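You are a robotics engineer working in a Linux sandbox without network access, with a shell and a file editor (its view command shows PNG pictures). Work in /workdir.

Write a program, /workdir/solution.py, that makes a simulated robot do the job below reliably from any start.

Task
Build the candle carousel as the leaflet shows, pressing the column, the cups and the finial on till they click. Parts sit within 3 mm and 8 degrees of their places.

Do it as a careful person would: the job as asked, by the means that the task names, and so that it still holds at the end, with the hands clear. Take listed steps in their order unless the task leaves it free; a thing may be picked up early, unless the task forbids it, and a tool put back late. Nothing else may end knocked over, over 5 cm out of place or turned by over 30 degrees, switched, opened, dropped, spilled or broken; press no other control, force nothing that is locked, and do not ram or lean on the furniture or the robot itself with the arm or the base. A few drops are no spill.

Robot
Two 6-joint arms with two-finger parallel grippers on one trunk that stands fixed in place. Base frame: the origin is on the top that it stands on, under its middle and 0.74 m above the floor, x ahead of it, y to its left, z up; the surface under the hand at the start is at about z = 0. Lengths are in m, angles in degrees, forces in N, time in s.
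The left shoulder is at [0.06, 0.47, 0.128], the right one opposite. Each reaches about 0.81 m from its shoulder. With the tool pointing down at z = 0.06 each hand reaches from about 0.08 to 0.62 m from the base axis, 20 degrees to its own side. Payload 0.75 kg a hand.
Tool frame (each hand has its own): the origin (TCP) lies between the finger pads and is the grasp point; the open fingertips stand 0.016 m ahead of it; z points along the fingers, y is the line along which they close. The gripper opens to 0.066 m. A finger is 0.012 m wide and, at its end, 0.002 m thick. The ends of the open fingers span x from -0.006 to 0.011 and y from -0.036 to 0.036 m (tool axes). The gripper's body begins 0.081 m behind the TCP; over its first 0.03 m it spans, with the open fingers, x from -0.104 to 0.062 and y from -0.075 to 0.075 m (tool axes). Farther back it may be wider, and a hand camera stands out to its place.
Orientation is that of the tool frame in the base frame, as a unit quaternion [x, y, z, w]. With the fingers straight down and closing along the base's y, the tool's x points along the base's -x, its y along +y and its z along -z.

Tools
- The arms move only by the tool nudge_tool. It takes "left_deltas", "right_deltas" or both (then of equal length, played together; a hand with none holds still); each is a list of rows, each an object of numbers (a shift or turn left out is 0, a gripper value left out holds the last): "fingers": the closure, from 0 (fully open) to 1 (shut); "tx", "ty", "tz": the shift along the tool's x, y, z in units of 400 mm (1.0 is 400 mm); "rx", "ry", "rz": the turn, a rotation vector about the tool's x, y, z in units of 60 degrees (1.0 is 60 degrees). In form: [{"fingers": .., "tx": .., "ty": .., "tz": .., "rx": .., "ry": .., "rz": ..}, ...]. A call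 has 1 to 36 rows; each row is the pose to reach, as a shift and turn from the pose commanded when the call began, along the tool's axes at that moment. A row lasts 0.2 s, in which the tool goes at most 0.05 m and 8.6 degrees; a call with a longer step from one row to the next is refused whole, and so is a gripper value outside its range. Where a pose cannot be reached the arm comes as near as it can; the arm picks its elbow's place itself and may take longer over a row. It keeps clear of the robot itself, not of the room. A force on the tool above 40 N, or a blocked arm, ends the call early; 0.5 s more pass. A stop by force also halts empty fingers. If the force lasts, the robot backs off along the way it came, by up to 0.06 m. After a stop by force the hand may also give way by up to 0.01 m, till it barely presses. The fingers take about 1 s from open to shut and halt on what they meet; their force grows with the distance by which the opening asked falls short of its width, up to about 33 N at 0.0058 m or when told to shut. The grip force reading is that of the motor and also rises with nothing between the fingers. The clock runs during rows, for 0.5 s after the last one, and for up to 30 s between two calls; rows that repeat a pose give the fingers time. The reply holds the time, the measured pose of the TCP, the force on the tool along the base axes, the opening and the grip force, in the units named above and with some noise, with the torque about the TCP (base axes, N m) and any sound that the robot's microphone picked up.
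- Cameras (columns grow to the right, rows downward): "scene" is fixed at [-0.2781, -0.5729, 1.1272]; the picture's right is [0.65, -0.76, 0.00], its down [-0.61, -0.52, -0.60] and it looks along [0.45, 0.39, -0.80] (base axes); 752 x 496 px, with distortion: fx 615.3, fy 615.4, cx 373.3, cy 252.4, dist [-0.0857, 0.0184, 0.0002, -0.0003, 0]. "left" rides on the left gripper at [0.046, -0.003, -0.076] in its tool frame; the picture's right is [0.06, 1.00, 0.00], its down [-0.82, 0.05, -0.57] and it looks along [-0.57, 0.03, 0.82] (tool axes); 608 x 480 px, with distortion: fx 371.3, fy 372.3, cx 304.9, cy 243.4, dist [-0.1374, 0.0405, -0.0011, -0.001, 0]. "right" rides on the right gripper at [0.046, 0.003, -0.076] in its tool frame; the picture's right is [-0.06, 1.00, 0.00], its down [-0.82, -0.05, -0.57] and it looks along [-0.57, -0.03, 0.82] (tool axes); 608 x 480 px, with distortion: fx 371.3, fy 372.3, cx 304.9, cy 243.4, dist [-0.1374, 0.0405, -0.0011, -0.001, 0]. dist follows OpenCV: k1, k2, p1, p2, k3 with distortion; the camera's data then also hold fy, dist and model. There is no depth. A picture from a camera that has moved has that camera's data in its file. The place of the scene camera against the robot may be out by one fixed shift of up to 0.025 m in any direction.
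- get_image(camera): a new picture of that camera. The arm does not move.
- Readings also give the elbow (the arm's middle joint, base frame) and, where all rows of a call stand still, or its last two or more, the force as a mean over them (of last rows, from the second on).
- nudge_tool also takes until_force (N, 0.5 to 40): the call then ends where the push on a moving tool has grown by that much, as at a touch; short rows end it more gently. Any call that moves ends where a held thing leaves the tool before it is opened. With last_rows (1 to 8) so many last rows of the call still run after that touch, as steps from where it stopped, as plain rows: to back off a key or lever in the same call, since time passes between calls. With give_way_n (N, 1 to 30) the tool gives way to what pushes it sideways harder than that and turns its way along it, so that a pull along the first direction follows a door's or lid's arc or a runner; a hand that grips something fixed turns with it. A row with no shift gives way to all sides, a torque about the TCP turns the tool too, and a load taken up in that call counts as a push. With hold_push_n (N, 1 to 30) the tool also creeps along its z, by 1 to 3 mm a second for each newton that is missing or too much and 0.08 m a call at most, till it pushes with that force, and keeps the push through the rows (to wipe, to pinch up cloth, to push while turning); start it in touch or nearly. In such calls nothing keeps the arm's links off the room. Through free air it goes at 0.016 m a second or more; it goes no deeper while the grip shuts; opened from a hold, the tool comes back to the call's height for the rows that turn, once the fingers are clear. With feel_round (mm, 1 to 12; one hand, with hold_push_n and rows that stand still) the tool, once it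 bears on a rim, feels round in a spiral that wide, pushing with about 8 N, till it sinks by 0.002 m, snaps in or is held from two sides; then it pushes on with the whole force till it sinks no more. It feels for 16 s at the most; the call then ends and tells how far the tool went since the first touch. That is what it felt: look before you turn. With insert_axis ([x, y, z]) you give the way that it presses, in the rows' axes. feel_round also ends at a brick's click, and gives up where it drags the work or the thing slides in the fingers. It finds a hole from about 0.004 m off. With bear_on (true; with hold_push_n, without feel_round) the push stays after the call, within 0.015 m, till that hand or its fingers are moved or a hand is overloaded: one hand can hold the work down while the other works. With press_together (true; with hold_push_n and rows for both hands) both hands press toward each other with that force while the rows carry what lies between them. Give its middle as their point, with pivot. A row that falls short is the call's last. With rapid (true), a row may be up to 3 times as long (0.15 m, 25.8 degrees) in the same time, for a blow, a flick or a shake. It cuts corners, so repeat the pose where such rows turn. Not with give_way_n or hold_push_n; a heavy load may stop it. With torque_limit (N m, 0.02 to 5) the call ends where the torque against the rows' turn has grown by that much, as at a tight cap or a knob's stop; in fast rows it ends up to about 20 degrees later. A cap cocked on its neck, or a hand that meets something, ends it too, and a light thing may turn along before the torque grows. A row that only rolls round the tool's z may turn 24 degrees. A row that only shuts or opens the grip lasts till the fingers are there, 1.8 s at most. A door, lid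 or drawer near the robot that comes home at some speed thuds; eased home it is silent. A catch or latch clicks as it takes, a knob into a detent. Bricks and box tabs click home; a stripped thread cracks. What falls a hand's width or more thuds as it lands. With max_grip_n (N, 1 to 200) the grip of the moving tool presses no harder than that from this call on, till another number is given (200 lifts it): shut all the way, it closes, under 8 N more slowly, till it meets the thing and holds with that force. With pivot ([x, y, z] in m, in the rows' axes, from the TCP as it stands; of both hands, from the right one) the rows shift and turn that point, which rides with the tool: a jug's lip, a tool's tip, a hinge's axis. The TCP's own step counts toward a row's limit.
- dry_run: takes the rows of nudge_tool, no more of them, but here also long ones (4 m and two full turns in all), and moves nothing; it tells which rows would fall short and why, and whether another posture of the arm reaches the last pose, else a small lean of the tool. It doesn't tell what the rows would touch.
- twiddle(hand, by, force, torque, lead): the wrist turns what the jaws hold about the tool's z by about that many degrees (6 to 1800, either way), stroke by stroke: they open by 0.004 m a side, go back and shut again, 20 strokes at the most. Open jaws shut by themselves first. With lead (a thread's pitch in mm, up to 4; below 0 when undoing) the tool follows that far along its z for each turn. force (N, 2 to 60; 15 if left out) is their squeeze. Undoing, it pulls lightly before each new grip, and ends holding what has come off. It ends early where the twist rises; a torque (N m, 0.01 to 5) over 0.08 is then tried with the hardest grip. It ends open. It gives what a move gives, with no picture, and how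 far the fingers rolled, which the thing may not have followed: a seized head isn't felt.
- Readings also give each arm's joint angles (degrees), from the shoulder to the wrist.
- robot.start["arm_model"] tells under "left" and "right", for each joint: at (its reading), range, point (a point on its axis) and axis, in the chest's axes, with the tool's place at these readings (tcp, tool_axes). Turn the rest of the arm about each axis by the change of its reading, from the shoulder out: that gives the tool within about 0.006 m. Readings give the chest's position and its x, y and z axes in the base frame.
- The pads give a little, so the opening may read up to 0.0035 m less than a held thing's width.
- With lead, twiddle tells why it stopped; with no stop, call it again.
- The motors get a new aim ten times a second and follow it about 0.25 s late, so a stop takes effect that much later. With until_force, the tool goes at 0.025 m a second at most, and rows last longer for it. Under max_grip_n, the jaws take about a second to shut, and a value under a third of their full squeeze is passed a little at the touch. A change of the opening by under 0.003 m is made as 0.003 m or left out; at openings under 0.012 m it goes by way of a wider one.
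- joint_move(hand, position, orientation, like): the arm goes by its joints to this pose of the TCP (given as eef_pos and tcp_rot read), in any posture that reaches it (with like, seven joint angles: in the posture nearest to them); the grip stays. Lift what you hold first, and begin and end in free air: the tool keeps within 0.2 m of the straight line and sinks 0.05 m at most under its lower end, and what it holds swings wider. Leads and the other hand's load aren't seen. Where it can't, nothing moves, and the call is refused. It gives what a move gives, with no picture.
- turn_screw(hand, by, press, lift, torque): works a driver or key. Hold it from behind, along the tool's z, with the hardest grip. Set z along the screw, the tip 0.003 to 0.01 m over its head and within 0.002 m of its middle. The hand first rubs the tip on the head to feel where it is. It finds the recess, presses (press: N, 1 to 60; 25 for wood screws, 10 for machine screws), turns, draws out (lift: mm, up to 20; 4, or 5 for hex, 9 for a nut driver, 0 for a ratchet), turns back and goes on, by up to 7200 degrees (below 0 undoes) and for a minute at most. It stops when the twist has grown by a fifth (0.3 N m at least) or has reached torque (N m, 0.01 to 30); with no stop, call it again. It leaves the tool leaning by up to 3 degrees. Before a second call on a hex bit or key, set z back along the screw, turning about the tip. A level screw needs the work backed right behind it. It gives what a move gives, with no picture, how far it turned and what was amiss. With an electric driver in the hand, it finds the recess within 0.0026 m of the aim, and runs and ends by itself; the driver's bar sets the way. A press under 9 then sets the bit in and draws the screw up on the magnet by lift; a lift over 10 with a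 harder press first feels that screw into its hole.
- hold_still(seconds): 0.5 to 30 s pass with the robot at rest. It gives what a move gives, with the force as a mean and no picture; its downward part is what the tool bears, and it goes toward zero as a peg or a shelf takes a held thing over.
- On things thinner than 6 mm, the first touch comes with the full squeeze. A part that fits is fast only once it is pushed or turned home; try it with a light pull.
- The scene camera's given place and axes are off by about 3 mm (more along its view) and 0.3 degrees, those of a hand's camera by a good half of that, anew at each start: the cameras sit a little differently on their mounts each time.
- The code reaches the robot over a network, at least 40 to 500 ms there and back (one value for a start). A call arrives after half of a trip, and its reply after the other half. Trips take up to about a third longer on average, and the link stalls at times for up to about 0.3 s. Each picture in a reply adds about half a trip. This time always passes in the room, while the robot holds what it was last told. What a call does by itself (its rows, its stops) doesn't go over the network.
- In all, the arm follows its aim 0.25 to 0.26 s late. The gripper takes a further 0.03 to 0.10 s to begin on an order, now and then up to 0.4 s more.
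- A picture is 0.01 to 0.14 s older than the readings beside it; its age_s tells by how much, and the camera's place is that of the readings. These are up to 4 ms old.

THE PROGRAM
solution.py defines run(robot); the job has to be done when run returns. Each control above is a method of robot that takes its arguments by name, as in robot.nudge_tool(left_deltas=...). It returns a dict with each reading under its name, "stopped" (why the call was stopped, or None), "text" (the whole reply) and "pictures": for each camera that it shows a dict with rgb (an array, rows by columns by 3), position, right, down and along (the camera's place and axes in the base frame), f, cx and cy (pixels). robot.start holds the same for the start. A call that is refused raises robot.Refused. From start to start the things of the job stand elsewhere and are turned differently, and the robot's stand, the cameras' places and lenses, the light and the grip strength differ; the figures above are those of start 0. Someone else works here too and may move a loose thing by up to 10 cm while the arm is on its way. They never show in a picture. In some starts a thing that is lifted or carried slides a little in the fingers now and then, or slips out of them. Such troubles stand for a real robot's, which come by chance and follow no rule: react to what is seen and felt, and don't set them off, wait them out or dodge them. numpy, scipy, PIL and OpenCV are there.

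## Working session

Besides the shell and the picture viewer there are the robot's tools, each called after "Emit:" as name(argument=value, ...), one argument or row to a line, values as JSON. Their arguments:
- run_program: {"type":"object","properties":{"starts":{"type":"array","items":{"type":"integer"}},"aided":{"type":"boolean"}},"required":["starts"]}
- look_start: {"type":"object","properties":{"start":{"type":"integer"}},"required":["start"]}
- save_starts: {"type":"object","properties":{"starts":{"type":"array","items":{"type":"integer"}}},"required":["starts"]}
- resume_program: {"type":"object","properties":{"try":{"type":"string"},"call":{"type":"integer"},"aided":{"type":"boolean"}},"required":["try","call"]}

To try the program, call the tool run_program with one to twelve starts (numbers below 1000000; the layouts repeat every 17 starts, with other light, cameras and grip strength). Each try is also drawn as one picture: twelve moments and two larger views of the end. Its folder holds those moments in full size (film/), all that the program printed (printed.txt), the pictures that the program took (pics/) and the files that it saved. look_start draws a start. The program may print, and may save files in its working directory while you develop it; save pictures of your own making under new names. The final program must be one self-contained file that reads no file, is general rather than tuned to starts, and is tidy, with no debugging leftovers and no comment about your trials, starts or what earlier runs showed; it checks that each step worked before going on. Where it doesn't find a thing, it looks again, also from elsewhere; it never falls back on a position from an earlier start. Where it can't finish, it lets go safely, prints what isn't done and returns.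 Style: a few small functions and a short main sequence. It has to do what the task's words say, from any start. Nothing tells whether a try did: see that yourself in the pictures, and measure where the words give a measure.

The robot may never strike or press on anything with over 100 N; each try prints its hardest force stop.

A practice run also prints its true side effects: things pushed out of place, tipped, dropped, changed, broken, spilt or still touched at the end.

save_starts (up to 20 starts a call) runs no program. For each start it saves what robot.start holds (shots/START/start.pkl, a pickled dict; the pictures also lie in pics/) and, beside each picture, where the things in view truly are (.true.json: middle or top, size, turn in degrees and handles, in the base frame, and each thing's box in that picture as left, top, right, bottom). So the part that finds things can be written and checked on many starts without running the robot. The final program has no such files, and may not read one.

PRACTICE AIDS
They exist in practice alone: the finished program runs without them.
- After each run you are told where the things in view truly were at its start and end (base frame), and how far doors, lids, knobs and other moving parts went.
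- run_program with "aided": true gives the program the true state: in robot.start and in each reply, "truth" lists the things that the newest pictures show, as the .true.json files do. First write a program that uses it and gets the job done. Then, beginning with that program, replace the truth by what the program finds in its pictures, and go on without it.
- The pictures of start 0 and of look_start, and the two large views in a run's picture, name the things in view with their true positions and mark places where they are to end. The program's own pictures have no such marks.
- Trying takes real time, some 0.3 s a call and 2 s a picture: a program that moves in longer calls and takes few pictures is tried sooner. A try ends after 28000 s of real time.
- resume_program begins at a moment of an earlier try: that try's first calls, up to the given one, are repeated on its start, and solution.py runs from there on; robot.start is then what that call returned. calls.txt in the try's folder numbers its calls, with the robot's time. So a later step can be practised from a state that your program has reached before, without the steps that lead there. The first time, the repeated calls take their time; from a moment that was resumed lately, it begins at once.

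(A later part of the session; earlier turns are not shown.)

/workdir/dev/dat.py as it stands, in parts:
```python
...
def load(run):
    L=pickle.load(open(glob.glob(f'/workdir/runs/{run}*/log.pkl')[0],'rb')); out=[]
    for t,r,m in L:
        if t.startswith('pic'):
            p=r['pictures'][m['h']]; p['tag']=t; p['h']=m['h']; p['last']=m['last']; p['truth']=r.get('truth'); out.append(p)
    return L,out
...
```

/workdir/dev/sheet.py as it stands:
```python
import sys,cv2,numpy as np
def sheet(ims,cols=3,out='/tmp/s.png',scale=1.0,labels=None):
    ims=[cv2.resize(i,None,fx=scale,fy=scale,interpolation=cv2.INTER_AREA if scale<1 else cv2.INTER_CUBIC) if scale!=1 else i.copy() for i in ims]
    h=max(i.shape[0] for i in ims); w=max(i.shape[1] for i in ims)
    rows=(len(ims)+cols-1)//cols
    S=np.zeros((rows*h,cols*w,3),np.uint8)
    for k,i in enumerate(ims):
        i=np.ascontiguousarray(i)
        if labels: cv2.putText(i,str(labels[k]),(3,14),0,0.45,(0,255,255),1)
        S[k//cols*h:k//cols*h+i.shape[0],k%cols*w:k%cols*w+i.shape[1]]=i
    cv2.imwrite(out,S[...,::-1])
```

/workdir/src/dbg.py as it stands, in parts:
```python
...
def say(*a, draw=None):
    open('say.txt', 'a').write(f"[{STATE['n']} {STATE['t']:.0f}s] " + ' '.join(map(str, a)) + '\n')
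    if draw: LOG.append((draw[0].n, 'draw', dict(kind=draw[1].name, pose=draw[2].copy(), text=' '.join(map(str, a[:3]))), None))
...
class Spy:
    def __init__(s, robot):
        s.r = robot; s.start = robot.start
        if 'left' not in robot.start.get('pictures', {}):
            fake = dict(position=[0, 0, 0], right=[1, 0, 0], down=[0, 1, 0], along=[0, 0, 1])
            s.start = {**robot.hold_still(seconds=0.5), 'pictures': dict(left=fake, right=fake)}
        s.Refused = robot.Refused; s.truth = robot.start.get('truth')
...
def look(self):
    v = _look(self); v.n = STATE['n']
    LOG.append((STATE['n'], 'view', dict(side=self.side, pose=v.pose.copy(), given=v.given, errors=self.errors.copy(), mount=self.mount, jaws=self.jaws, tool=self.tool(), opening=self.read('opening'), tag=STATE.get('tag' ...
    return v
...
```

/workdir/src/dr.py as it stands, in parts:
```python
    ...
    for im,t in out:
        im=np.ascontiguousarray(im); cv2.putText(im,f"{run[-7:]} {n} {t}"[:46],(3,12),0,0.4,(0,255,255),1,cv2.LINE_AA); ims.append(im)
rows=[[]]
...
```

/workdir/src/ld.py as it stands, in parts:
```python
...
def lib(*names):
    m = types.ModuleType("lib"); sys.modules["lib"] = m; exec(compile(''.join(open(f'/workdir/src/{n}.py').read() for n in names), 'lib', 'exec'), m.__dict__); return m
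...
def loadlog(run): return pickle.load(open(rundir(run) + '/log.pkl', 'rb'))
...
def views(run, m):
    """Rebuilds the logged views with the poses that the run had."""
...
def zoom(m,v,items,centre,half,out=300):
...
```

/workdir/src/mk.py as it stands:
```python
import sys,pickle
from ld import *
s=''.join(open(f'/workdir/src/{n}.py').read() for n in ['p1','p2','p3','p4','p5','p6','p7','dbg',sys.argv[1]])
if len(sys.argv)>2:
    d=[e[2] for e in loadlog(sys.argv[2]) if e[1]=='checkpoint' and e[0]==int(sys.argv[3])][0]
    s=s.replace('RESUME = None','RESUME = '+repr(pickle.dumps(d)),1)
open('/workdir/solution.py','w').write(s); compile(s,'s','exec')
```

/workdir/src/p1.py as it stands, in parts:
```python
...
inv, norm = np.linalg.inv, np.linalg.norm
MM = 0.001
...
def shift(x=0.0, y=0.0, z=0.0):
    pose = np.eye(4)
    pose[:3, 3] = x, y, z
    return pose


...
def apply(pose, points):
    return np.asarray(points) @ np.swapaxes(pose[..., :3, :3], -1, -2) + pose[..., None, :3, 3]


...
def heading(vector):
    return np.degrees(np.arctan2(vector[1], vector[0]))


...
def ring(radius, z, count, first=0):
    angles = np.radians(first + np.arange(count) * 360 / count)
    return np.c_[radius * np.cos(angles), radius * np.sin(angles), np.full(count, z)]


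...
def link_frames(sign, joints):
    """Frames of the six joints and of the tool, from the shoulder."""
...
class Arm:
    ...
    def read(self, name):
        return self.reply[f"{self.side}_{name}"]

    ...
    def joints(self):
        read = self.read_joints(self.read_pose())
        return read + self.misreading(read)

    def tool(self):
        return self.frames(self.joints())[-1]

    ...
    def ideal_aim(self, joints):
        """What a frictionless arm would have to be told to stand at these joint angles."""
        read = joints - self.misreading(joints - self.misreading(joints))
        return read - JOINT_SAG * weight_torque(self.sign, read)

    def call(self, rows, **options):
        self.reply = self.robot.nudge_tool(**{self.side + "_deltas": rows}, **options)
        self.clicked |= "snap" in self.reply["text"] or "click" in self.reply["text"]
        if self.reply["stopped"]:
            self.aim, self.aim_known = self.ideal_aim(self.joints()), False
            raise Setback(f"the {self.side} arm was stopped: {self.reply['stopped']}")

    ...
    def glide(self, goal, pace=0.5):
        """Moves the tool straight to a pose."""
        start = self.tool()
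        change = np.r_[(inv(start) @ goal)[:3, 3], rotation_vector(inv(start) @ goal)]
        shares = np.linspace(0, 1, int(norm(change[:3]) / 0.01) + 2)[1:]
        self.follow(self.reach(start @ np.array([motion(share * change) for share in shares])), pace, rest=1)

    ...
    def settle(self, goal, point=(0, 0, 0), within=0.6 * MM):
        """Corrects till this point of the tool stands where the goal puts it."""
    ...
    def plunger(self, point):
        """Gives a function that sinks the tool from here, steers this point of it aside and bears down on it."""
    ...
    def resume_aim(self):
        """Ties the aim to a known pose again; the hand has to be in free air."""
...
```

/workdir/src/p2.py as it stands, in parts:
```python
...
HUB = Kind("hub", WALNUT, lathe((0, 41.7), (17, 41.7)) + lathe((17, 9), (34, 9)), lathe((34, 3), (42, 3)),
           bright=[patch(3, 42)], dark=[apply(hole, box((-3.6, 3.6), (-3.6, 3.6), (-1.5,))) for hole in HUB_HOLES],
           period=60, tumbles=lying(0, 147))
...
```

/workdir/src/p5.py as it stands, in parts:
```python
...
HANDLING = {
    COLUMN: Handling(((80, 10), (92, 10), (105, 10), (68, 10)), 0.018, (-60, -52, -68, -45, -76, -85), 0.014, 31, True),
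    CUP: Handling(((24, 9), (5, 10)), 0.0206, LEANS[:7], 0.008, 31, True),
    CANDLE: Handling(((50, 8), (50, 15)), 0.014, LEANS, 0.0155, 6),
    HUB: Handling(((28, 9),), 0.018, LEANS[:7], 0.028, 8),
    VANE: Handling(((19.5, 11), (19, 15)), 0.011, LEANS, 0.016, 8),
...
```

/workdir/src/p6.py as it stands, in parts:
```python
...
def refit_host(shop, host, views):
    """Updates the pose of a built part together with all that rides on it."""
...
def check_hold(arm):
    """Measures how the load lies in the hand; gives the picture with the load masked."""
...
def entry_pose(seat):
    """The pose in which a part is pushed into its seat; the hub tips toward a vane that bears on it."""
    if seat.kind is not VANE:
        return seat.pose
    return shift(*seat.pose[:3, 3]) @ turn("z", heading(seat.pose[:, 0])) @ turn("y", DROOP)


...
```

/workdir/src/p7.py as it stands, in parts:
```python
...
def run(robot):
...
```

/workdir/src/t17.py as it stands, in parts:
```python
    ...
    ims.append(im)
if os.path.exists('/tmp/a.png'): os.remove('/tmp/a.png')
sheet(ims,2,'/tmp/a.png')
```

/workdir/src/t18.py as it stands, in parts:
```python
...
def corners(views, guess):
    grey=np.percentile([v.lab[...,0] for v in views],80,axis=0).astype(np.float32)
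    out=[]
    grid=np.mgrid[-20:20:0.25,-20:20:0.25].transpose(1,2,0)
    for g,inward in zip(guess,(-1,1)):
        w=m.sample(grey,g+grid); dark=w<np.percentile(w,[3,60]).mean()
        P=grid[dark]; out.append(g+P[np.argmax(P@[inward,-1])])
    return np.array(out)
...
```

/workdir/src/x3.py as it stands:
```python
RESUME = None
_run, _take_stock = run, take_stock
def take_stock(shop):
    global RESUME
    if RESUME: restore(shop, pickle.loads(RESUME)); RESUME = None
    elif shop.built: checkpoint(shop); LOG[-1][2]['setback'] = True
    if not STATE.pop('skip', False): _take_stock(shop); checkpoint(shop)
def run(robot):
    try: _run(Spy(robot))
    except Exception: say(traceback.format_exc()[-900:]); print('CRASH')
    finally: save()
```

```bash
cd /workdir; grep -l "feel_round" runs/*/calls.txt dev/* src/*.py 2>/dev/null | head; grep -l "hold_push" runs/*/calls.txt dev/* src/*.py 2>/dev/null | head; ls dev; ./ins 020 vane | cut -c1-130
```

```text
base0.py
base1.py
base2.py
cal1.py
cal2.py
cal3.py
cal4.py
cal5.py
dat.py
e1.py
e2.py
e3.py
e4.py
e5.py
f1.py
g1.py
g2.py
g3.py
kin.py
sheet.py
sil.py
views.pkl
== 020_start340
1059 l30 hold 0.84/0.85 host 0.97 0.38 spot [0.0, 0.0] True z0.3:4N(-1.9,2.4) z0.3:4N(-1.9,2.4) z0.3:4N(-1.9,2.4)
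1100 l45 hold 0.91/0.90 host 0.75 0.32 spot [0.0, 0.0] True z0.9:4N(-1.4,-0.6) z0.9:4N(-1.4,-0.6) z0.9:4N(-1.4,-0.6)
1146 r15 hold 0.88/0.68 host 0.84 0.35 spot [0.0, 0.0] Fals z17.3:5N(0.1,-0.3) z16.9:6N(-0.1,-0.4) z16.9:7N(-0.2,-0.3)
1161 r15 hold 0.87/0.69 host 0.80 0.31 spot [0.5, 0.5] Fals z18.0:6N(0.3,-0.2) z17.9:6N(0.6,0.1) z17.9:6N(0.5,0.0)
1177 r15 hold 0.87/0.70 host 0.86 0.32 spot [-1.5, 0.5] Fals z15.4:5N(0.8,-0.7) z15.4:5N(0.7,-0.6) z15.4:5N(0.7,-0.6)
1195 r15 hold 0.87/0.70 host 0.91 0.33 spot [0.5, -2.0] Fals z15.8:6N(0.4,1.8) z15.7:6N(0.6,2.2) z15.7:6N(0.6,2.2)
1212 r15 hold 0.87/0.70 host 0.81 0.33 spot [-0.5, 2.0] Fals z17.4:6N(0.4,0.7) z17.4:6N(0.4,0.7) z17.5:7N(0.2,0.5)
1224 r15 hold 0.87/0.70 host 0.81 0.33 spot [0.0, -2.0] Fals z15.5:6N(-0.7,0.7) z15.4:6N(-1.2,-0.1) z15.4:6N(-1.2,-0.1)
1258 r15 hold 0.89/0.71 host 0.87 0.35 spot [0.0, 0.0] Fals z14.6:5N(-0.4,0.4) z14.5:5N(-0.4,0.5) z14.2:6N(-0.4,0.5)
1271 r15 hold 0.88/0.71 host 0.84 0.29 spot [1.0, 0.0] Fals z16.8:5N(-0.3,0.4) z16.7:6N(-0.3,0.5) z16.7:6N(-0.3,0.5)
1294 r15 hold 0.88/0.71 host 0.88 0.31 spot [0.0, -1.5] Fals z15.7:6N(-0.5,0.0) z15.5:7N(-1.0,-0.0) z15.5:7N(-1.0,-0.0)
1307 r15 hold 0.91/0.71 host 0.86 0.33 spot [-1.0, 1.5] Fals z16.2:5N(0.4,0.4) z16.0:6N(0.3,0.3) z16.0:6N(0.3,0.3)
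1325 r15 hold 0.89/0.71 host 0.85 0.31 spot [1.5, -1.0] Fals z17.0:7N(-0.1,-0.2) z17.0:7N(-0.1,-0.2) z17.0:7N(-0.1,-0.2)
1339 r15 hold 0.92/0.71 host 0.82 0.30 spot [-2.0, 0.0] Fals z16.3:5N(-0.1,0.4) z16.3:6N(-0.0,0.2) z16.1:5N(-0.3,-0.8)
1372 r15 hold 0.89/0.71 host 0.78 0.34 spot [0.0, 0.0] Fals z17.1:6N(-0.3,0.8) z17.2:6N(-0.2,0.3) z17.2:5N(-0.2,0.5)
1389 r15 hold 0.90/0.71 host 0.81 0.32 spot [0.0, -1.0] True z1.1:7N(-0.8,-1.2) z1.0:6N(-0.9,-1.3) z0.6:5N(-0.8,-1.8)
1431 r0 hold 0.94/0.58 host 0.65 0.23 spot [0.0, 0.0] Fals z15.3:5N(0.6,-0.4) z14.9:7N(0.4,-0.5) z15.0:7N(0.4,-0.1)
1447 r0 hold 0.95/0.58 host 0.72 0.24 spot [-0.5, 0.5] Fals z14.2:6N(-0.4,0.3) z14.1:7N(-0.4,0.2) z13.9:9N(-0.1,0.1)
1466 r0 hold 0.95/0.58 host 0.70 0.24 spot [-1.0, -1.0] Fals z14.9:5N(0.5,0.2) z14.3:8N(0.6,0.7) z14.0:9N(0.7,0.8)
1480 r0 hold 0.95/0.58 host 0.69 0.25 spot [1.5, 1.0] True z0.1:5N(-0.6,-0.4) z-0.4:8N(-0.3,-0.3) z-0.3:10N(-0.4,-0.5)
1520 r15 hold 0.92/0.62 host 0.65 0.17 spot [0.0, 0.0] True z-0.8:5N(-1.2,0.5) z-0.8:6N(-1.2,0.4) z-0.7:6N(-1.4,0.4)
1573 l30 hold 0.90/0.83 host 0.72 0.11 spot [0.0, 0.0] True z12.7:5N(-0.5,-0.1) z-1.0:6N(-1.3,0.8) z-1.0:5N(-1.5,0.9)
== 020_start345
967 r15 hold 0.91/0.70 host 0.86 0.65 spot [0.0, 0.0] Fals z15.4:5N(-0.5,-0.3) z15.0:6N(-0.7,-0.3) z14.9:9N(-0.6,0.1)
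984 r15 hold 0.90/0.69 host 0.87 0.62 spot [1.0, 0.0] Fals z17.2:7N(-0.5,1.1) z15.7:8N(-1.7,0.2) z15.7:5N(-1.8,0.1)
999 r15 hold 0.90/0.68 host 0.91 0.39 spot [1.0, -1.0] Fals z17.1:7N(-0.9,0.4) z17.0:7N(-1.2,0.7) z16.9:8N(-1.3,0.9)
1015 r15 hold 0.90/0.68 host 0.96 0.41 spot [2.0, 0.0] Fals z18.5:5N(-0.1,0.7) z18.4:7N(-0.4,0.0) z18.2:9N(-0.4,-1.2)
1026 r15 hold 0.92/0.72 host 0.99 0.39 spot [-2.0, 0.5] True z2.0:5N(0.7,-0.6) z2.0:9N(1.3,-1.3) z1.8:8N(1.4,-1.7)
1069 r15 hold 0.87/0.59 host 0.91 0.22 spot [0.0, 0.0] True z0.5:6N(-1.5,0.0) z0.3:7N(-1.6,0.2) z0.3:7N(-1.6,0.2)
1111 l45 hold 0.89/0.83 host 0.72 0.28 spot [0.0, 0.0] Fals z17.0:5N(0.0,-0.6) z16.5:5N(0.0,-1.0) z15.4:6N(-0.5,-1.0)
1127 l45 hold 0.89/0.84 host 0.75 0.30 spot [0.0, -0.5] Fals z16.9:5N(-0.4,-0.1) z16.8:8N(-0.4,0.4) z16.7:5N(-0.6,0.3)
1143 l45 hold 0.92/0.84 host 0.73 0.32 spot [1.0, -1.0] Fals z17.2:6N(-0.2,-0.3) z17.2:6N(-0.3,-0.3) z17.2:6N(-0.3,-0.3)
1155 l45 hold 0.89/0.83 host 0.76 0.31 spot [2.0, 0.5] Fals z17.4:5N(0.5,-0.4) z17.4:5N(0.1,-0.3) z17.2:6N(-0.1,-0.3)
1166 l45 hold 0.91/0.84 host 0.77 0.32 spot [-1.5, -1.0] Fals z16.9:5N(-0.0,-0.7) z16.9:5N(-0.7,0.5) z17.0:9N(-1.0,0.9)
1183 l45 hold 0.90/0.83 host 0.75 0.32 spot [-0.5, -2.0] Fals z17.7:5N(0.1,-0.1) z17.7:7N(-0.6,-0.7) z17.7:7N(-0.5,-0.5)
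1213 l45 hold 0.90/0.83 host 0.71 0.25 spot [0.0, 0.0] Fals z15.5:6N(1.2,-1.5) z15.4:7N(0.9,-1.4) z15.4:7N(0.9,-1.4)
1230 l45 hold 0.91/0.83 host 0.72 0.25 spot [-0.5, 0.5] Fals z13.9:6N(0.5,-1.9) z13.6:6N(0.1,-1.6) z13.6:6N(0.1,-1.6)
1244 l45 hold 0.93/0.83 host 0.68 0.25 spot [-0.5, -0.5] True z9.2:6N(1.4,-1.2) z-1.3:6N(0.4,0.5) z-1.5:7N(0.4,0.4)
1285 r30 hold 0.83/0.64 host 0.80 0.09 spot [0.0, 0.0] Fals z15.9:5N(0.5,0.9) z15.7:7N(0.5,1.0) z15.1:6N(-0.2,0.6)
1306 r30 hold 0.84/0.63 host 0.82 0.10 spot [-0.5, -0.5] Fals z15.3:5N(-0.3,0.8) z15.3:6N(-0.5,0.5) z15.2:5N(-0.9,-0.2)
1324 r30 hold 0.85/0.64 host 0.84 0.07 spot [0.5, -1.0] True z15.1:5N(-1.1,1.2) z1.0:6N(-3.3,0.7) z1.0:6N(-3.2,0.8)
1371 l45 hold 0.81/0.60 host 0.59 0.17 spot [0.0, 0.0] True z-2.0:6N(-0.6,0.4) z-2.1:6N(-1.1,0.1) z-2.3:8N(-1.0,-0.1)
1411 l15 hold 0.87/0.69 host 0.67 0.18 spot [0.0, 0.0] Fals z14.1:5N(-0.1,0.2) z14.1:5N(-0.1,0.2) z14.1:5N(-0.1,0.2)
1425 l15 hold 0.88/0.70 host 0.69 0.18 spot [0.5, -0.5] True z13.3:5N(0.0,0.6) z-0.6:6N(-2.6,0.3) z-0.4:6N(-2.5,0.3)
== 020_start348
897 r15 hold 0.91/0.78 host 0.95 0.46 spot [0.0, 0.0] Fals z16.3:5N(0.5,-0.2) z16.2:6N(0.7,-0.2) z16.2:8N(0.8,-1.3)
911 r15 hold 0.92/0.79 host 0.93 0.43 spot [-1.0, 0.0] Fals z16.3:5N(1.4,0.1) z16.3:6N(1.6,0.1) z16.2:5N(1.9,-1.3)
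927 r15 hold 0.94/0.81 host 0.93 0.42 spot [-1.5, 0.0] Fals z16.8:5N(-0.1,-0.3) z16.8:8N(-0.1,-0.2) z16.6:9N(-0.3,-0.0)
940 r15 hold 0.96/0.80 host 0.91 0.43 spot [-0.5, 1.5] Fals z15.1:5N(0.2,0.2) z14.9:7N(0.3,0.0) z15.0:8N(0.9,-0.4)
952 r15 hold 0.96/0.81 host 0.91 0.42 spot [0.0, -2.0] Fals z16.6:6N(-0.1,-0.3) z16.5:7N(-0.2,-0.0) z16.4:8N(0.0,0.1)
963 r15 hold 0.92/0.80 host 0.93 0.43 spot [2.0, 1.0] True z2.0:6N(0.3,0.0) z1.4:9N(0.1,0.3) z1.1:6N(-0.2,-0.4)
1009 r15 hold 0.91/0.61 host 0.92 0.24 spot [0.0, 0.0] True z1.7:6N(-0.8,0.5) z1.6:5N(-1.8,-0.2) z1.6:7N(-1.8,-0.3)
1056 l45 hold 0.92/0.81 host 0.81 0.25 spot [0.0, 0.0] Fals z15.7:5N(0.1,-1.3) z15.5:6N(0.0,-0.9) z15.5:6N(-0.3,-0.3)
1074 l45 hold 0.93/0.82 host 0.78 0.26 spot [0.0, 0.5] True z12.2:5N(-0.2,-0.7) z9.5:6N(-0.4,-0.5) z0.0:7N(0.3,1.3)
1113 l30 hold 0.85/0.79 host 0.74 0.23 spot [0.0, 0.0] Fals z13.5:6N(1.5,-0.9) z13.1:6N(1.8,-1.2) z12.7:8N(1.3,-1.0)
1130 l30 hold 0.83/0.80 host 0.72 0.23 spot [-0.5, 0.0] True z-0.7:6N(-0.4,0.4) z-0.7:8N(-0.3,0.3) z-0.9:7N(-0.4,0.7)
1176 l30 hold 0.86/0.78 host 0.78 0.09 spot [0.0, 0.0] Fals z12.4:6N(0.6,-0.2) z12.2:6N(0.6,-0.3) z12.1:7N(0.6,-0.3)
1191 l30 hold 0.91/0.77 host 0.78 0.10 spot [1.0, 0.0] True z-1.9:6N(-0.8,-1.2) z-2.0:9N(-0.6,-1.3) z-2.0:7N(-0.6,-1.3)
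1233 r30 hold 0.91/0.76 host 0.70 0.13 spot [0.0, 0.0] True z-0.2:6N(1.3,0.0) z-0.3:6N(1.1,-0.0) z-0.3:7N(1.1,-0.1)
== 020_start351
== 020_start354
761 r15 hold 0.90/0.77 host 0.94 0.50 spot [0.0, 0.0] Fals z16.0:6N(-0.6,0.2) z14.9:8N(-0.8,-1.5) z14.9:8N(-0.8,-1.5)
778 r15 hold 0.90/0.76 host 0.96 0.43 spot [1.0, 0.0] Fals z18.2:5N(0.5,1.6) z17.8:7N(-0.5,0.1) z17.8:7N(-0.4,0.2)
793 r15 hold 0.88/0.77 host 0.92 0.44 spot [0.0, -1.5] True z15.6:6N(-1.0,-0.4) z1.1:6N(0.4,-1.2) z1.0:10N(0.6,-0.7)
838 l15 hold 0.81/0.61 host 0.95 0.18 spot [0.0, 0.0] True z0.4:5N(-0.5,-0.1) z0.4:7N(-0.6,-0.1) z0.4:5N(-0.9,0.1)
883 r30 hold 0.85/0.66 host 0.75 0.21 spot [0.0, 0.0] True z-1.0:5N(-0.8,0.3) z-1.1:7N(-0.2,0.6) z-1.2:7N(-0.4,0.5)
927 r30 hold 0.82/0.66 host 0.83 0.10 spot [0.0, 0.0] True z14.1:5N(-0.3,1.9) z-0.2:6N(-2.2,0.6) z-0.1:6N(-2.1,0.8)
973 l30 hold 0.84/0.76 host 0.72 0.12 spot [0.0, 0.0] Fals z14.6:5N(0.7,-1.1) z14.3:5N(0.9,-1.4) z14.1:6N(0.7,-1.3)
991 l30 hold 0.81/0.77 host 0.70 0.12 spot [-0.5, 0.5] True z14.8:5N(0.0,-0.3) z14.0:6N(-0.2,-0.9) z0.3:8N(-1.7,0.4)
1035 l15 hold 0.90/0.63 host 0.71 0.18 spot [0.0, 0.0] True z13.0:6N(-0.6,-0.2) z-0.9:5N(-0.7,0.5) z-1.1:8N(-0.6,0.6)
== 020_start355
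848 r30 hold 0.92/0.84 host 0.91 0.50 spot [0.0, 0.0] Fals z15.8:5N(-0.6,0.5) z15.8:7N(-0.5,-0.2) z15.7:5N(-0.5,-0.8)
862 r30 hold 0.90/0.83 host 0.94 0.37 spot [1.0, 0.0] Fals z16.5:5N(-0.0,0.6) z16.8:7N(-0.7,0.3) z16.7:6N(-0.5,-0.1)
878 r30 hold 0.92/0.84 host 0.84 0.37 spot [0.5, -1.5] Fals z15.9:5N(0.1,0.5) z15.7:6N(0.4,-0.3) z15.7:6N(0.4,-0.3)
895 r30 hold 0.90/0.84 host 0.90 0.37 spot [-1.0, 1.5] Fals z16.3:5N(-0.3,0.2) z16.4:6N(-0.8,0.2) z16.4:6N(-0.4,0.1)
908 r30 hold 0.87/0.85 host 0.94 0.37 spot [1.5, 1.5] Fals z16.6:5N(-0.2,0.1) z16.3:6N(-0.6,0.6) z16.3:7N(-0.8,0.6)
924 r30 hold 0.91/0.84 host 0.96 0.37 spot [-1.5, -1.5] Fals z16.3:5N(-0.2,0.7) z16.2:6N(-0.5,0.4) z16.1:6N(-0.3,0.0)
953 r30 hold 0.87/0.91 host 0.84 0.36 spot [0.0, 0.0] True z14.5:5N(0.1,0.0) z0.0:6N(0.2,-3.3) z-0.1:8N(0.1,-3.6)
993 l15 hold 0.91/0.61 host 0.90 0.22 spot [0.0, 0.0] True z0.9:5N(0.4,0.9) z0.9:8N(0.4,0.8) z0.8:7N(0.2,1.1)
1037 r30 hold 0.90/0.61 host 0.81 0.09 spot [0.0, 0.0] True z-0.2:5N(-2.2,0.6) z-0.2:5N(-2.2,0.6) z-0.2:5N(-2.2,0.6)
1089 r30 hold 0.82/0.65 host 0.77 0.12 spot [0.0, 0.0] True z-1.2:5N(-0.4,-0.9) z-1.4:6N(-0.2,-0.8) z-1.0:7N(-0.2,-0.8)
1131 l15 hold 0.89/0.64 host 0.76 0.21 spot [0.0, 0.0] True z-0.4:5N(-1.1,1.7) z-0.3:6N(-1.2,1.8) z-0.4:7N(-1.2,1.8)
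1172 l15 hold 0.90/0.63 host 0.74 0.17 spot [0.0, 0.0] True z-1.1:5N(-1.6,-0.5) z-1.2:8N(-1.5,-0.7) z-1.2:6N(-1.5,-0.7)
```

```bash
cd /workdir/src; python - <<'E'
from ld import *
print([e[0] for e in loadlog('020_start340') if e[1]=='checkpoint'])
E
cat x3.py > x6.py; cat >> x6.py <<'E'
def insert(shop, arm, seat, spin):
    how, foot = HANDLING[seat.kind], np.array([0, 0, seat.kind.corners[:, 2].min()])
    for k, spot in enumerate(np.r_[ring(0.002, 0, 4), ring(0.002, 0, 4, 45), [[0, 0, 0]]][:, :2]):
        arm.glide(shift(z=how.entry + 12 * MM) @ entry_pose(seat) @ spin @ inv(arm.load.pose), 0.25)
        arm.resume_aim()
        view = check_hold(arm)
        if seat.host.kind is HUB:
            refit_host(shop, seat.host, [view])
        pose, tip = entry_pose(seat) @ spin, apply(arm.load.pose, [foot])[0]
        goal = apply(seat.pose, [foot + [0, 0, how.entry]])[0] + [0, 0, -how.entry]
        hover = shift(*goal + [*spot, how.entry + 10 * MM] - apply(pose, [foot])[0]) @ pose
        arm.settle(hover @ inv(arm.load.pose), tip, MM)
        gap = lambda: apply(arm.tool(), [tip])[0] - goal
        plunge, height, depth, aside = arm.plunger(tip), gap()[2], 0, np.zeros(2)
        while depth - (height - gap()[2]) < 4.5 * MM and gap()[2] > how.entry - 5 * MM:
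            if gap()[2] > how.entry + MM: aside -= 0.7 * (gap()[:2] - spot)
            depth += 2.5 * MM; plunge(depth, aside)
        say('TRIAL', k, 'radial', heading(seat.pose[:, 0]), 'at', gap() / MM, arm.read('wrist_force'))
        v = arm.look(); say('pic', draw=(v, seat.kind, arm.tool() @ arm.load.pose))
        down = -(arm.shoulder @ link_frames(arm.sign, arm.aim)[-1])[2, :3]
        try: arm.call([{"tz": 0}] * 4, hold_push_n=8, feel_round=[6, 9][k % 2], insert_axis=down.tolist())
        except Setback as e: say(e)
        say('FELT', gap() / MM, arm.read('wrist_force'))
        arm.aim, arm.aim_known = arm.ideal_aim(arm.joints()), False
        if arm.clicked: break
    raise SystemError
E
python mk.py x6 020_start340 262
```

```text
[106, 146, 173, 193, 268, 306, 317, 371, 383, 410, 484, 488, 508, 587, 602, 655, 714, 726, 751, 791, 843, 884, 928, 992, 1038, 1079, 1122, 1238, 1249, 1352, 1364, 1413, 1501, 1540, 1553, 1598, 1644]Traceback (most recent call last):
  File "/workdir/src/mk.py", line 5, in <module>
    d=[e[2] for e in loadlog(sys.argv[2]) if e[1]=='checkpoint' and e[0]==int(sys.argv[3])][0]
      ~~~~~~~~~~~~~~~~~~~~~~~~~~~~~~~~~~~~~~~~~~~~~~~~~~~~~~~~~~~~~~~~~~~~~~~~~~~~~~~~~~~~~^^^
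IndexError: list index out of range
```

```bash
cd /workdir/src; python mk.py x6 020_start340 1122
```

```text
(no output)
```

Emit:
resume_program(
  try="020_start340",
  call=1122,
)

```text
start 340: the program ran to its end; ended at 1872 s after 0 calls; force stops 4, the hardest at 41 N; side effects: none; picture: runs/021_start340/film.png
truly, at the start (base frame, m): star base middle [0.337, -0.042, 0.03], turned -90.0 degrees; carousel candle middle [0.303, 0.321, 0.059], turned -90.0 degrees; carousel candle middle [0.303, 0.277, 0.059], turned -90.0 degrees; carousel candle middle [0.303, 0.233, 0.059], turned -90.0 degrees; carousel candle middle [0.303, 0.189, 0.059], turned -90.0 degrees; carousel candle middle [0.303, 0.145, 0.059], turned -90.0 degrees; fan hub middle [0.468, -0.177, 0.033], turned -90.0 degrees; fan vane middle [0.443, 0.32, 0.041], turned 0.0 degrees; fan vane middle [0.443, 0.258, 0.041], turned 0.0 degrees; fan vane middle [0.443, 0.196, 0.041], turned 0.0 degrees; fan vane middle [0.443, -0.28, 0.041], turned 0.0 degrees; fan vane middle [0.443, -0.342, 0.041], turned 0.0 degrees; fan vane middle [0.443, -0.404, 0.041], turned 0.0 degrees; centre column middle [0.394, 0.115, 0.027], turned -168.0 degrees; candle cup middle [0.166, -0.192, 0.015], turned 157.0 degrees; candle cup middle [0.371, -0.212, 0.027], turned 55.0 degrees
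truly, at the end (base frame, m): star base middle [0.34, -0.038, 0.03], turned -91.0 degrees; carousel candle middle [0.263, -0.086, 0.086], turned 39.0 degrees; carousel candle middle [0.359, 0.042, 0.086], turned -81.0 degrees; carousel candle middle [0.415, -0.039, 0.086], turned -5.0 degrees; fan hub middle [0.331, -0.038, 0.207], turned -150.0 degrees; fan vane middle [0.393, -0.002, 0.204], turned 30.0 degrees; fan vane middle [0.446, 0.259, 0.041], turned 0.0 degrees; fan vane middle [0.331, 0.033, 0.202], turned 90.0 degrees; fan vane middle [0.444, -0.342, 0.041], turned 0.0 degrees; fan vane middle [0.444, -0.404, 0.041], turned 0.0 degrees; candle cup middle [0.264, 0.013, 0.049], turned -126.0 degrees; candle cup middle [0.263, -0.086, 0.049], turned 13.0 degrees; flame finial middle [0.487, 0.112, 0.024], turned -71.0 degrees; blue t-shirt middle [0.327, -0.597, 0.035], its own corners (two of the hem, then the upper outer ends) [[0.247, -0.592, 0.002], [0.322, -0.574, 0.001], [0.344, -0.695, 0.001], [0.266, -0.524, 0.003]], the middle of its top edge [0.419, -0.649, 0.002], 17% lying open; carousel board middle [0.368, -0.042, 0.006], turned -90.0 degrees; vane stand middle [0.403, -0.342, 0.025], turned -90.0 degrees
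CRASH
```

```bash
cd /workdir; cat runs/021_start340/say.txt | tail -12 | cut -c1-200
```

```text
         ~~~~^^^^^^^^^^^^
  File "solution.py", line 1582, in run
    shop, troubles = Workshop(robot), (Setback, robot.Refused)
                     ~~~~~~~~^^^^^^^
  File "solution.py", line 906, in __init__
    self.arms, self.busy = [Arm(robot, "left"), Arm(robot, "right")], None
                                                ~~~^^^^^^^^^^^^^^^^
  File "solution.py", line 157, in __init__
    self.mount = inv(self.read_pose()) @ camera_pose(robot.start["pictures"][side])
                                                     ~~~~~~~~~~~~~~~~~~~~~~~^^^^^^
KeyError: 'right'
```

```bash
cd /workdir/src; sed -i "s/if 'left' not in robot.start.get('pictures', {}):/if not {'left', 'right'} <= set(robot.start.get('pictures', {})):/" dbg.py; python mk.py x6 020_start340 1122
```

```text
(no output)
```

Emit:
resume_program(
  try="020_start340",
  call=1122,
)

```text
start 340: the program ran to its end; ended at 3115 s after 514 calls; force stops 0; side effects: carousel hub is still touched; picture: runs/022_start340/film.png
truly, at the start (base frame, m): star base middle [0.337, -0.042, 0.03], turned -90.0 degrees; carousel candle middle [0.303, 0.321, 0.059], turned -90.0 degrees; carousel candle middle [0.303, 0.277, 0.059], turned -90.0 degrees; carousel candle middle [0.303, 0.233, 0.059], turned -90.0 degrees; carousel candle middle [0.303, 0.189, 0.059], turned -90.0 degrees; carousel candle middle [0.303, 0.145, 0.059], turned -90.0 degrees; fan hub middle [0.468, -0.177, 0.033], turned -90.0 degrees; fan vane middle [0.443, 0.32, 0.041], turned 0.0 degrees; fan vane middle [0.443, 0.258, 0.041], turned 0.0 degrees; fan vane middle [0.443, 0.196, 0.041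], turned 0.0 degrees; fan vane middle [0.443, -0.28, 0.041], turned 0.0 degrees; fan vane middle [0.443, -0.342, 0.041], turned 0.0 degrees; fan vane middle [0.443, -0.404, 0.041], turned 0.0 degrees; centre column middle [0.394, 0.115, 0.027], turned -168.0 degrees; candle cup middle [0.166, -0.192, 0.015], turned 157.0 degrees; candle cup middle [0.371, -0.212, 0.027], turned 55.0 degrees
truly, at the end (base frame, m): star base middle [0.342, -0.039, 0.03], turned -91.0 degrees; carousel candle middle [0.264, -0.087, 0.086], turned 39.0 degrees; carousel candle middle [0.36, 0.041, 0.086], turned -81.0 degrees; carousel candle middle [0.265, 0.012, 0.086], turned -27.0 degrees; carousel candle middle [0.416, -0.04, 0.086], turned -5.0 degrees; carousel candle middle [0.357, -0.119, 0.086], turned -142.0 degrees; fan hub middle [0.332, -0.039, 0.207], turned -106.0 degrees; fan vane middle [0.351, 0.03, 0.206], turned 74.0 degrees; fan vane middle [0.446, 0.259, 0.041], turned 0.0 degrees; fan vane middle [0.282, 0.012, 0.204], turned 134.0 degrees; fan vane middle [0.44, -0.278, 0.041], turned 1.0 degrees; fan vane middle [0.267, -0.186, 0.025], turned 110.0 degrees; fan vane middle [0.441, -0.402, 0.041], turned 1.0 degrees; centre column middle [0.332, -0.038, 0.124], turned 44.0 degrees; candle cup middle [0.36, 0.041, 0.049], turned 88.0 degrees; candle cup middle [0.357, -0.119, 0.049], turned -90.0 degrees
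Setback: the right arm does not reach that far
Setback: the hub is not where it was
Setback: the hub is not where it was
Setback: no hub is to be seen
CRASH
```

```bash
cd /workdir; ./sy 022 0 9999 "hold|refit" | grep -v "^ \|^Sys" | cut -c1-200; grep -m3 NOTE runs/022*/say.txt | cut -c1-500
```

```text
1123 MOVE vane right from [408 -339 40] t2.1@29 y0.3 to [306 -19 204] t4.1@118 y150 True lean 15
1134 grasp err [0.4 0.1 0.9] [-0.3, 0.3, 1.5] [27 14 101 -13 73 122]
1137 to [306 -19 204] t4.1@118 y150 True
1140 host hub 0.80 0.47 [0.3 -0.2 -0.5] [334 -35 186] t2.4@78 y0.4 1
1143 host hub 0.89 0.33 [-0.2 -0.2 -0.1] [333 -35 186] t2.4@77 y0.2 1
1151 TRIAL 0 radial 150 at [2.4 0.3 17] [2.6, 5.7, 6.0]
1152 pic
1153 stopped in row 4 (right hand): it sank and bears again, or is held from two sides
1153 the right arm was stopped: stopped in row 4 (right hand): it sank and bears again, or is held from two sides
1153 FELT [7.4 0.8 7.4] [0.7, 0.2, 1.0]
1156 host hub 0.76 0.27 [-0.5 0.4 -0.4] [333 -35 186] t2.5@54 y19 3
1156 SETBACK the right arm does not reach that far
1167 host star base 0.92 0.38 [0.3 0.5 -0.3] [334 -35 13] t0.2@177 y-0.9 1
1167 examine candle 0.55 0.11 [-0.1 0.2 -0.1] 0.6
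1167 examine candle 0.96 0.38 [-0.3 0.4 -0.1] 0.5
1167 examine candle 0.96 0.74 [-0.2 0.4 0.1] 0.1
1167 examine candle 0.55 0.12 [-0 -0.1 0] 0.7
1167 examine candle 0.75 0.15 [-2.7 1.4 -0.6] 1.3
1167 host hub 0.79 0.55 [0.6 -0.3 1] [334 -35 186] t1.9@69 y-40 10
1167 examine vane 0.97 0.62 [-0.4 0.4 0.9] 0.8
1167 examine vane 0.96 0.60 [-0 0.7 0.8] 0.5
1167 examine vane 0.21 0.59 [-3.3 -2.5 3.4] 2.9
1167 examine vane 0.14 0.27 [-0.2 0.1 0.2] 0.8
1167 examine vane 0.11 0.55 [1.1 1.9 3.2] 3.6
1167 examine vane 0.21 0.81 [0.9 3.2 2.3] 0.8
1169 to [344 -63 205] t1.7@-22 y-70 True
1173 host hub 0.67 0.34 [-1.5 -0.2 -1.2] [332 -35 185] t2.4@62 y-40 1
1176 host hub 0.78 0.33 [0.4 -0.7 1.3] [332 -36 186] t3.3@79 y-40 1
1184 TRIAL 0 radial -70 at [3.1 -0.1 13] [2.3, 3.7, 6.7]
1185 pic
1186 ['the right tool went since the first touch: [-0.0043, -0.0047, -0.0021]']
1186 FELT [-0.8 -3.3 11] [-0.4, 2.3, 6.1]
1189 host hub 0.81 0.34 [-0.3 0.5 -0.1] [332 -35 186] t1.4@-26 y-51 2
1200 TRIAL 1 radial -81 at [-0.3 1.7 14] [2.0, 3.1, 2.9]
1201 pic
1202 ['the right tool went since the first touch: [-0.0052, -0.0053, -0.0033]']
1202 FELT [-5.1 -2.4 10] [-0.9, -0.5, -0.3]
1205 host hub 0.77 0.35 [0.3 0.3 -0.1] [332 -35 186] t1.8@6 y-60 2
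1214 TRIAL 2 radial -90 at [-1.8 -0.1 13] [1.8, 3.3, 5.3]
1215 pic
1216 ['the right tool went since the first touch: [-0.0035, -0.0067, -0.0042]']
1216 FELT [-3.4 -5 9.9] [6.7, 6.5, 7.1]
1219 host hub 0.88 0.33 [-0.1 0.2 0] [332 -35 186] t2.4@-80 y-75 2
1234 TRIAL 3 radial -105 at [0.6 -2.7 13] [1.4, 2.0, 6.5]
1235 pic
1236 stopped in row 4 (right hand): it sank and bears again, or is held from two sides
1236 the right arm was stopped: stopped in row 4 (right hand): it sank and bears again, or is held from two sides
1236 FELT [1.1 -2.5 -0.7] [0.3, 2.3, 2.5]
1239 host hub 0.27 0.36 [-2.2 -0.1 2.4] [330 -35 189] t1.6@-71 y-66 30
1239 SETBACK the hub is not where it was
1253 host star base 0.88 0.27 [-0.4 -0.2 -0.4] [334 -35 13] t0.2@172 y-0.8 1
1253 examine candle 0.95 0.21 [-0.7 0.7 -0.2] 0.3
1253 examine candle 0.93 0.36 [-0.1 0.1 -0.1] 0.5
1253 examine candle 1.00 0.43 [0.3 0.5 0.2] 0.4
1253 examine candle 0.97 0.33 [-0 0.4 -0.2] 0.4
1253 examine candle 0.45 0.11 [0.2 0.5 -0.1] 0.1
1253 host hub 0.11 0.53 [-1.7 0 0.2] [330 -35 186] t1.7@-64 y42 30
1253 examine vane 0.07 0.85 [-0.9 -1.5 -1.6] 2.7
1253 examine vane 0.09 0.89 [1 0.5 0.6] 0.3
1253 examine vane 0.45 0.34 [0.5 0.5 -0] 1.0
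1253 examine vane 0.15 0.78 [0.9 -1.7 -1.2] 2.1
1253 examine vane 0.08 0.47 [2.5 -0.3 1] 0.8
1253 examine vane 0.13 0.70 [-0.7 -1.6 -1.1] 1.3
1255 search [0.3 -0.1 0] 0 ['vane'] []
1258 search [0.3 -0.1 0] 3 ['vane'] []
1261 search [0.2 -0.1 0] 0 ['vane'] []
1263 search [0.4 -0.1 0] 0 ['vane'] []
1265 search [0.2 0 0] 0 ['vane'] []
1267 search [0.4 0 0] 0 ['vane'] []
1270 search [0.2 0.2 0] 0 ['vane'] []
1273 search [0.4 0.2 0] 0 ['vane'] []
1278 search [0.2 -0.4 0] 0 ['vane'] []
1281 search [0.2 0.3 0] 0 ['vane'] []
1283 search [0.4 0.3 0] 0 ['vane'] []
1286 search [0.3 -0.1 0] 1 ['vane'] []
1291 search [0.5 -0.1 0] 1 ['vane'] []
1293 search [0.3 0.1 0] 1 ['vane'] []
1295 search [0.5 0.1 0] 1 ['vane'] []
1298 search [0.3 -0.2 0] 1 ['vane'] []
1301 search [0.5 -0.2 0] 1 ['vane'] []
1303 search [0.3 0.2 0] 1 ['vane'] []
1305 search [0.5 0.2 0] 1 ['vane'] []
1308 search [0.3 0.3 0] 1 ['vane'] []
1311 search [0.5 0.3 0] 1 ['vane'] []
1314 search [0.3 -0.1 0] 2 ['vane'] []
1317 search [0.5 -0.1 0] 2 ['vane'] []
1320 search [0.3 0 0] 2 ['vane'] []
1323 search [0.5 0 0] 2 ['vane'] []
1328 search [0.3 -0.2 0] 2 ['vane'] []
1333 search [0.5 -0.2 0] 2 ['vane'] []
1336 search [0.3 0.2 0] 2 ['vane'] []
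1339 search [0.5 0.2 0] 2 ['vane'] []
1341 search [0.3 0.3 0] 2 ['vane'] []
1343 search [0.5 0.3 0] 2 ['vane'] []
1346 to [362 -28 204] t3.4@-30 y15 True
1348 host hub 0.18 0.57 [-0 2.8 0.9] [332 -32 187] t2.6@-94 y-72 30
1348 SETBACK the hub is not where it was
1356 host star base 0.87 0.29 [0.1 -0.4 -0.1] [334 -35 13] t0.2@169 y-0.8 1
1356 examine candle 0.00 0.00 [0 0 0] 0.0
1356 examine candle 0.88 0.63 [-0.4 0.1 0.1] 0.0
1356 examine candle 0.00 0.00 [0 -0 0] 0.0
1356 examine candle 0.65 0.12 [-0.1 0.4 -0.1] 0.4
1356 examine candle 0.89 0.26 [0.1 0.3 -0.2] 0.2
1356 host hub 0.06 0.80 [1.7 1.6 -1.1] [334 -34 185] t1.3@-81 y-66 30
1356 examine hub 0.08 0.80 [-1.8 2.6 -1.4] 2.1
1358 search [0.4 -0.1 0] 0 ['hub', 'vane'] []
1360 search [0.4 -0.1 0] 3 ['hub', 'vane'] []
1362 search [0.4 -0.1 0] 0 ['hub', 'vane'] []
1364 search [0.4 0 0] 0 ['hub', 'vane'] []
1366 search [0.2 -0.1 0] 0 ['hub', 'vane'] []
1368 search [0.2 0 0] 0 ['hub', 'vane'] []
1370 search [0.2 -0.2 0] 0 ['hub', 'vane'] []
1372 search [0.4 0.2 0] 0 ['hub', 'vane'] []
1374 search [0.2 0.2 0] 0 ['hub', 'vane'] []
1379 search [0.2 -0.4 0] 0 ['hub', 'vane'] []
1382 search [0.4 0.3 0] 0 ['hub', 'vane'] []
1384 search [0.2 0.3 0] 0 ['hub', 'vane'] []
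1387 search [0.5 -0.1 0] 1 ['hub', 'vane'] []
1389 search [0.5 0.1 0] 1 ['hub', 'vane'] []
1391 search [0.3 -0.1 0] 1 ['hub', 'vane'] []
1393 search [0.5 -0.2 0] 1 ['hub', 'vane'] []
1395 search [0.3 0.1 0] 1 ['hub', 'vane'] []
1400 search [0.3 -0.2 0] 1 ['hub', 'vane'] []
1403 search [0.5 0.2 0] 1 ['hub', 'vane'] []
1406 search [0.3 0.2 0] 1 ['hub', 'vane'] []
1408 search [0.5 0.3 0] 1 ['hub', 'vane'] []
1411 search [0.3 0.3 0] 1 ['hub', 'vane'] []
1414 search [0.5 -0.1 0] 2 ['hub', 'vane'] []
1419 search [0.5 0 0] 2 ['hub', 'vane'] []
1422 search [0.3 -0.1 0] 2 ['hub', 'vane'] []
1425 search [0.5 -0.2 0] 2 ['hub', 'vane'] []
1428 search [0.3 0 0] 2 ['hub', 'vane'] []
1432 search [0.3 -0.2 0] 2 ['hub', 'vane'] []
1434 search [0.5 0.2 0] 2 ['hub', 'vane'] []
1436 search [0.3 0.2 0] 2 ['hub', 'vane'] []
1438 search [0.5 0.3 0] 2 ['hub', 'vane'] []
1440 search [0.3 0.3 0] 2 ['hub', 'vane'] []
1443 to [268 -240 27] t38@-4 y-78 False
1453 SETBACK no hub is to be seen
1466 host star base 0.88 0.65 [-0.2 0.5 -0.2] [333 -35 12] t0.2@167 y-0.8 1
1466 examine candle 0.91 0.76 [0.4 -0.2 -0.2] 0.5
1466 examine candle 0.92 0.37 [-0.2 0.1 -0] 0.2
1466 examine candle 0.90 0.74 [-0.3 -0.1 -0.6] 0.3
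1466 examine candle 1.00 0.31 [-0.1 -0.2 -0.1] 0.3
1466 examine candle 0.98 0.73 [0.2 0 -0.4] 0.2
1466 examine hub 0.11 0.97 [4.1 3.4 -3] 2.2
1471 search [0.3 -0.3 0] 0 ['vane'] ['[256 -203 11] t0.7@86 y67', '[281 -185 34] t1.5@140 y32']
1473 search [0.3 -0.3 0] 3 ['vane'] ['[256 -203 12] t0.5@131 y7.1', '[281 -184 31] t1.1@139 y32']
1475 search [0.2 -0.2 0] 0 ['vane'] ['[256 -203 11] t0.6@157 y7.1', '[281 -184 30] t1.2@157 y32']
1477 search [0.2 -0.4 0] 0 ['vane'] ['[256 -203 12] t0.8@155 y7.2', '[281 -184 30] t0.9@142 y32']
1479 search [0.4 -0.2 0] 0 ['vane'] ['[256 -203 12] t0.8@155 y7.2', '[281 -184 30] t0.8@143 y32']
1481 search [0.2 -0.1 0] 0 ['vane'] ['[256 -203 12] t0.8@156 y7.2', '[281 -184 30] t0.8@147 y32']
1484 search [0.4 -0.4 0] 0 ['vane'] ['[256 -203 12] t0.8@156 y7.2', '[281 -184 30] t0.8@147 y32']
1486 search [0.4 -0.1 0] 0 [] ['[256 -203 12] t0.9@168 y7.3', '[285 -214 30] t4.1@39 y-22', '[281 -184 30] t0.7@159 y32']
1486 MOVE hub right from [256 -203 12] t0.9@168 y7.3 to [332 -35 186] t2.3@-80 y-75 True lean 30
1496 grasp err [-0.1 -0.7 0] [-0.2, 0.0, 1.5] [65 -4.9 138 -43 30 78]
1499 to [332 -35 186] t2.3@-80 y-75 True
1502 host star base 0.77 0.09 [-0 0.1 0.1] [333 -35 12] t0.2@149 y-0.4 1
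1502 host column 0.89 0.31 [-0.4 0.1 -0] [333 -34 35] t0.1@62 y-0.4 1
1513 TRIAL 0 radial -74 at [0.9 -0.8 26] [1.8, 1.1, 3.7]
1514 pic
1515 ['the right tool went since the first touch: [-0.0009, 0.0008, -0.0003]']
1515 FELT [-0.5 0.1 0.9] [-2.5, -11, 8.7]
1526 TRIAL 1 radial -74 at [0.1 1.2 28] [2.1, 1.9, 5.6]
1527 pic
1528 stopped in row 4 (right hand): it sank and bears again, or is held from two sides
1528 the right arm was stopped: stopped in row 4 (right hand): it sank and bears again, or is held from two sides
1528 FELT [-0.1 -0.6 1.6] [-0.2, -1.3, 0.5]
1537 TRIAL 2 radial -74 at [-0.4 -0.9 22] [4.0, 3.4, 2.5]
1538 pic
1539 ['the right tool went since the first touch: [-0.001, 0.0004, -0.0002]']
1539 FELT [-0.7 0.1 1.1] [-4.5, -12, 10]
1549 TRIAL 3 radial -74 at [0.2 -1.1 22] [2.2, 2.8, 0.6]
1550 pic
1551 ['the right tool went since the first touch: [-0.0004, 0.0006, -0.0002]']
1551 FELT [-0.7 0.5 1.6] [-8.5, -8.0, 9.1]
1568 TRIAL 4 radial -74 at [0.1 -0.6 23] [2.2, 0.9, 1.3]
1569 pic
1570 ['the right tool went since the first touch: [0.0, -0.0018, -0.0002]']
1570 FELT [0.6 -1.5 1.5] [3.0, -0.1, 9.6]
1582 TRIAL 5 radial -74 at [0.3 -1 20] [3.1, 1.8, 0.6]
1583 pic
1584 ['the right tool went since the first touch: [-0.0005, -0.0011, -0.0002]']
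1584 FELT [0.4 -1.3 1.4] [3.6, 0.7, 9.5]
1601 TRIAL 6 radial -74 at [-0.3 -2.1 22] [5.6, 4.8, 1.2]
1602 pic
1603 ['the right tool went since the first touch: [0.0, -0.0004, -0.0002]']
1603 FELT [1 -1.9 1.2] [1.7, -3.5, 7.1]
1614 TRIAL 7 radial -74 at [0.8 -1.8 22] [1.0, 0.6, -0.2]
1615 pic
1616 ['the right tool went since the first touch: [-0.0007, -0.0009, -0.0002]']
1616 FELT [0.3 -1.4 1.4] [2.3, 2.4, 10]
1634 TRIAL 8 radial -74 at [0.5 -1.8 20] [2.8, 2.3, 1.7]
1635 pic
1636 ['the right tool went since the first touch: [-0.0006, -0.0013, -0.0001]']
1636 FELT [0.7 -2.7 1.4] [0.8, -4.4, 8.1]
1636 Traceback (most recent call last):

[1153 1941s] NOTE nudge_tool stopped in row 4 (right hand): it sank and bears again, or is held from two sides; the commanded pose is now the measured one ['the right tool went since the first touch: [0.0039, 0.0001, -0.0101]', 'stopped in row 4 (right hand): it sank and bears again, or is held from two sides; the commanded pose is now the measured one']
[1186 2022s] NOTE nudge_tool  ['the right tool went since the first touch: [-0.0043, -0.0047, -0.0021]']
[1202 2058s] NOTE nudge_tool  ['the right tool went since the first touch: [-0.0052, -0.0053, -0.0033]']
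```

```bash
cd /workdir/src; cat > pk.py <<'E'
"""pk.py run n.. : zoom on the foot of the held part, with the latest host fit"""
from ld import *
import os
m=lib('p1','p2','p3'); K={k.name:k for k in vars(m).values() if isinstance(k,m.Kind)}; ims=[]; half=float(os.environ.get('H',.02)); S=int(os.environ.get('S',320))
for a in sys.argv[1:]:
    if '_' in a: run=a; L=loadlog(run); V=views(run,m); continue
    n=int(a); v=V.n(n); D=[e[2] for e in L if e[1]=='draw' and e[0]<=n]
    d=[x for x in D if x['text'].startswith(('pic','hold'))][-1]; h=[x for x in D if x['text'].startswith('host')][-1]
    k=K[d['kind']]; c=m.apply(d['pose'],[[0,0,k.corners[:,2].min()-float(os.environ.get('Z',0))]])[0]
    im=zoom(m,v,[] if os.environ.get('RAW') else [(k,d['pose']),(K[h['kind']],h['pose'])],c,half,S); cv2.putText(im,f"{run[-7:]} {n}",(3,12),0,0.4,(0,255,255),1,cv2.LINE_AA); ims.append(im)
per=1280//S; ims+=[ims[0]*0]*(-len(ims)%per if len(ims)>per else 0)
if os.path.exists('/tmp/a.png'): os.remove('/tmp/a.png')
cv2.imwrite('/tmp/a.png',np.vstack([np.hstack(ims[i:i+per]) for i in range(0,len(ims),per)])[...,::-1])
E
OMP_NUM_THREADS=1 python pk.py 022_start340 1143 1152 1176 1185 1189 1201 1219 1235
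```

```text
(no output)
```

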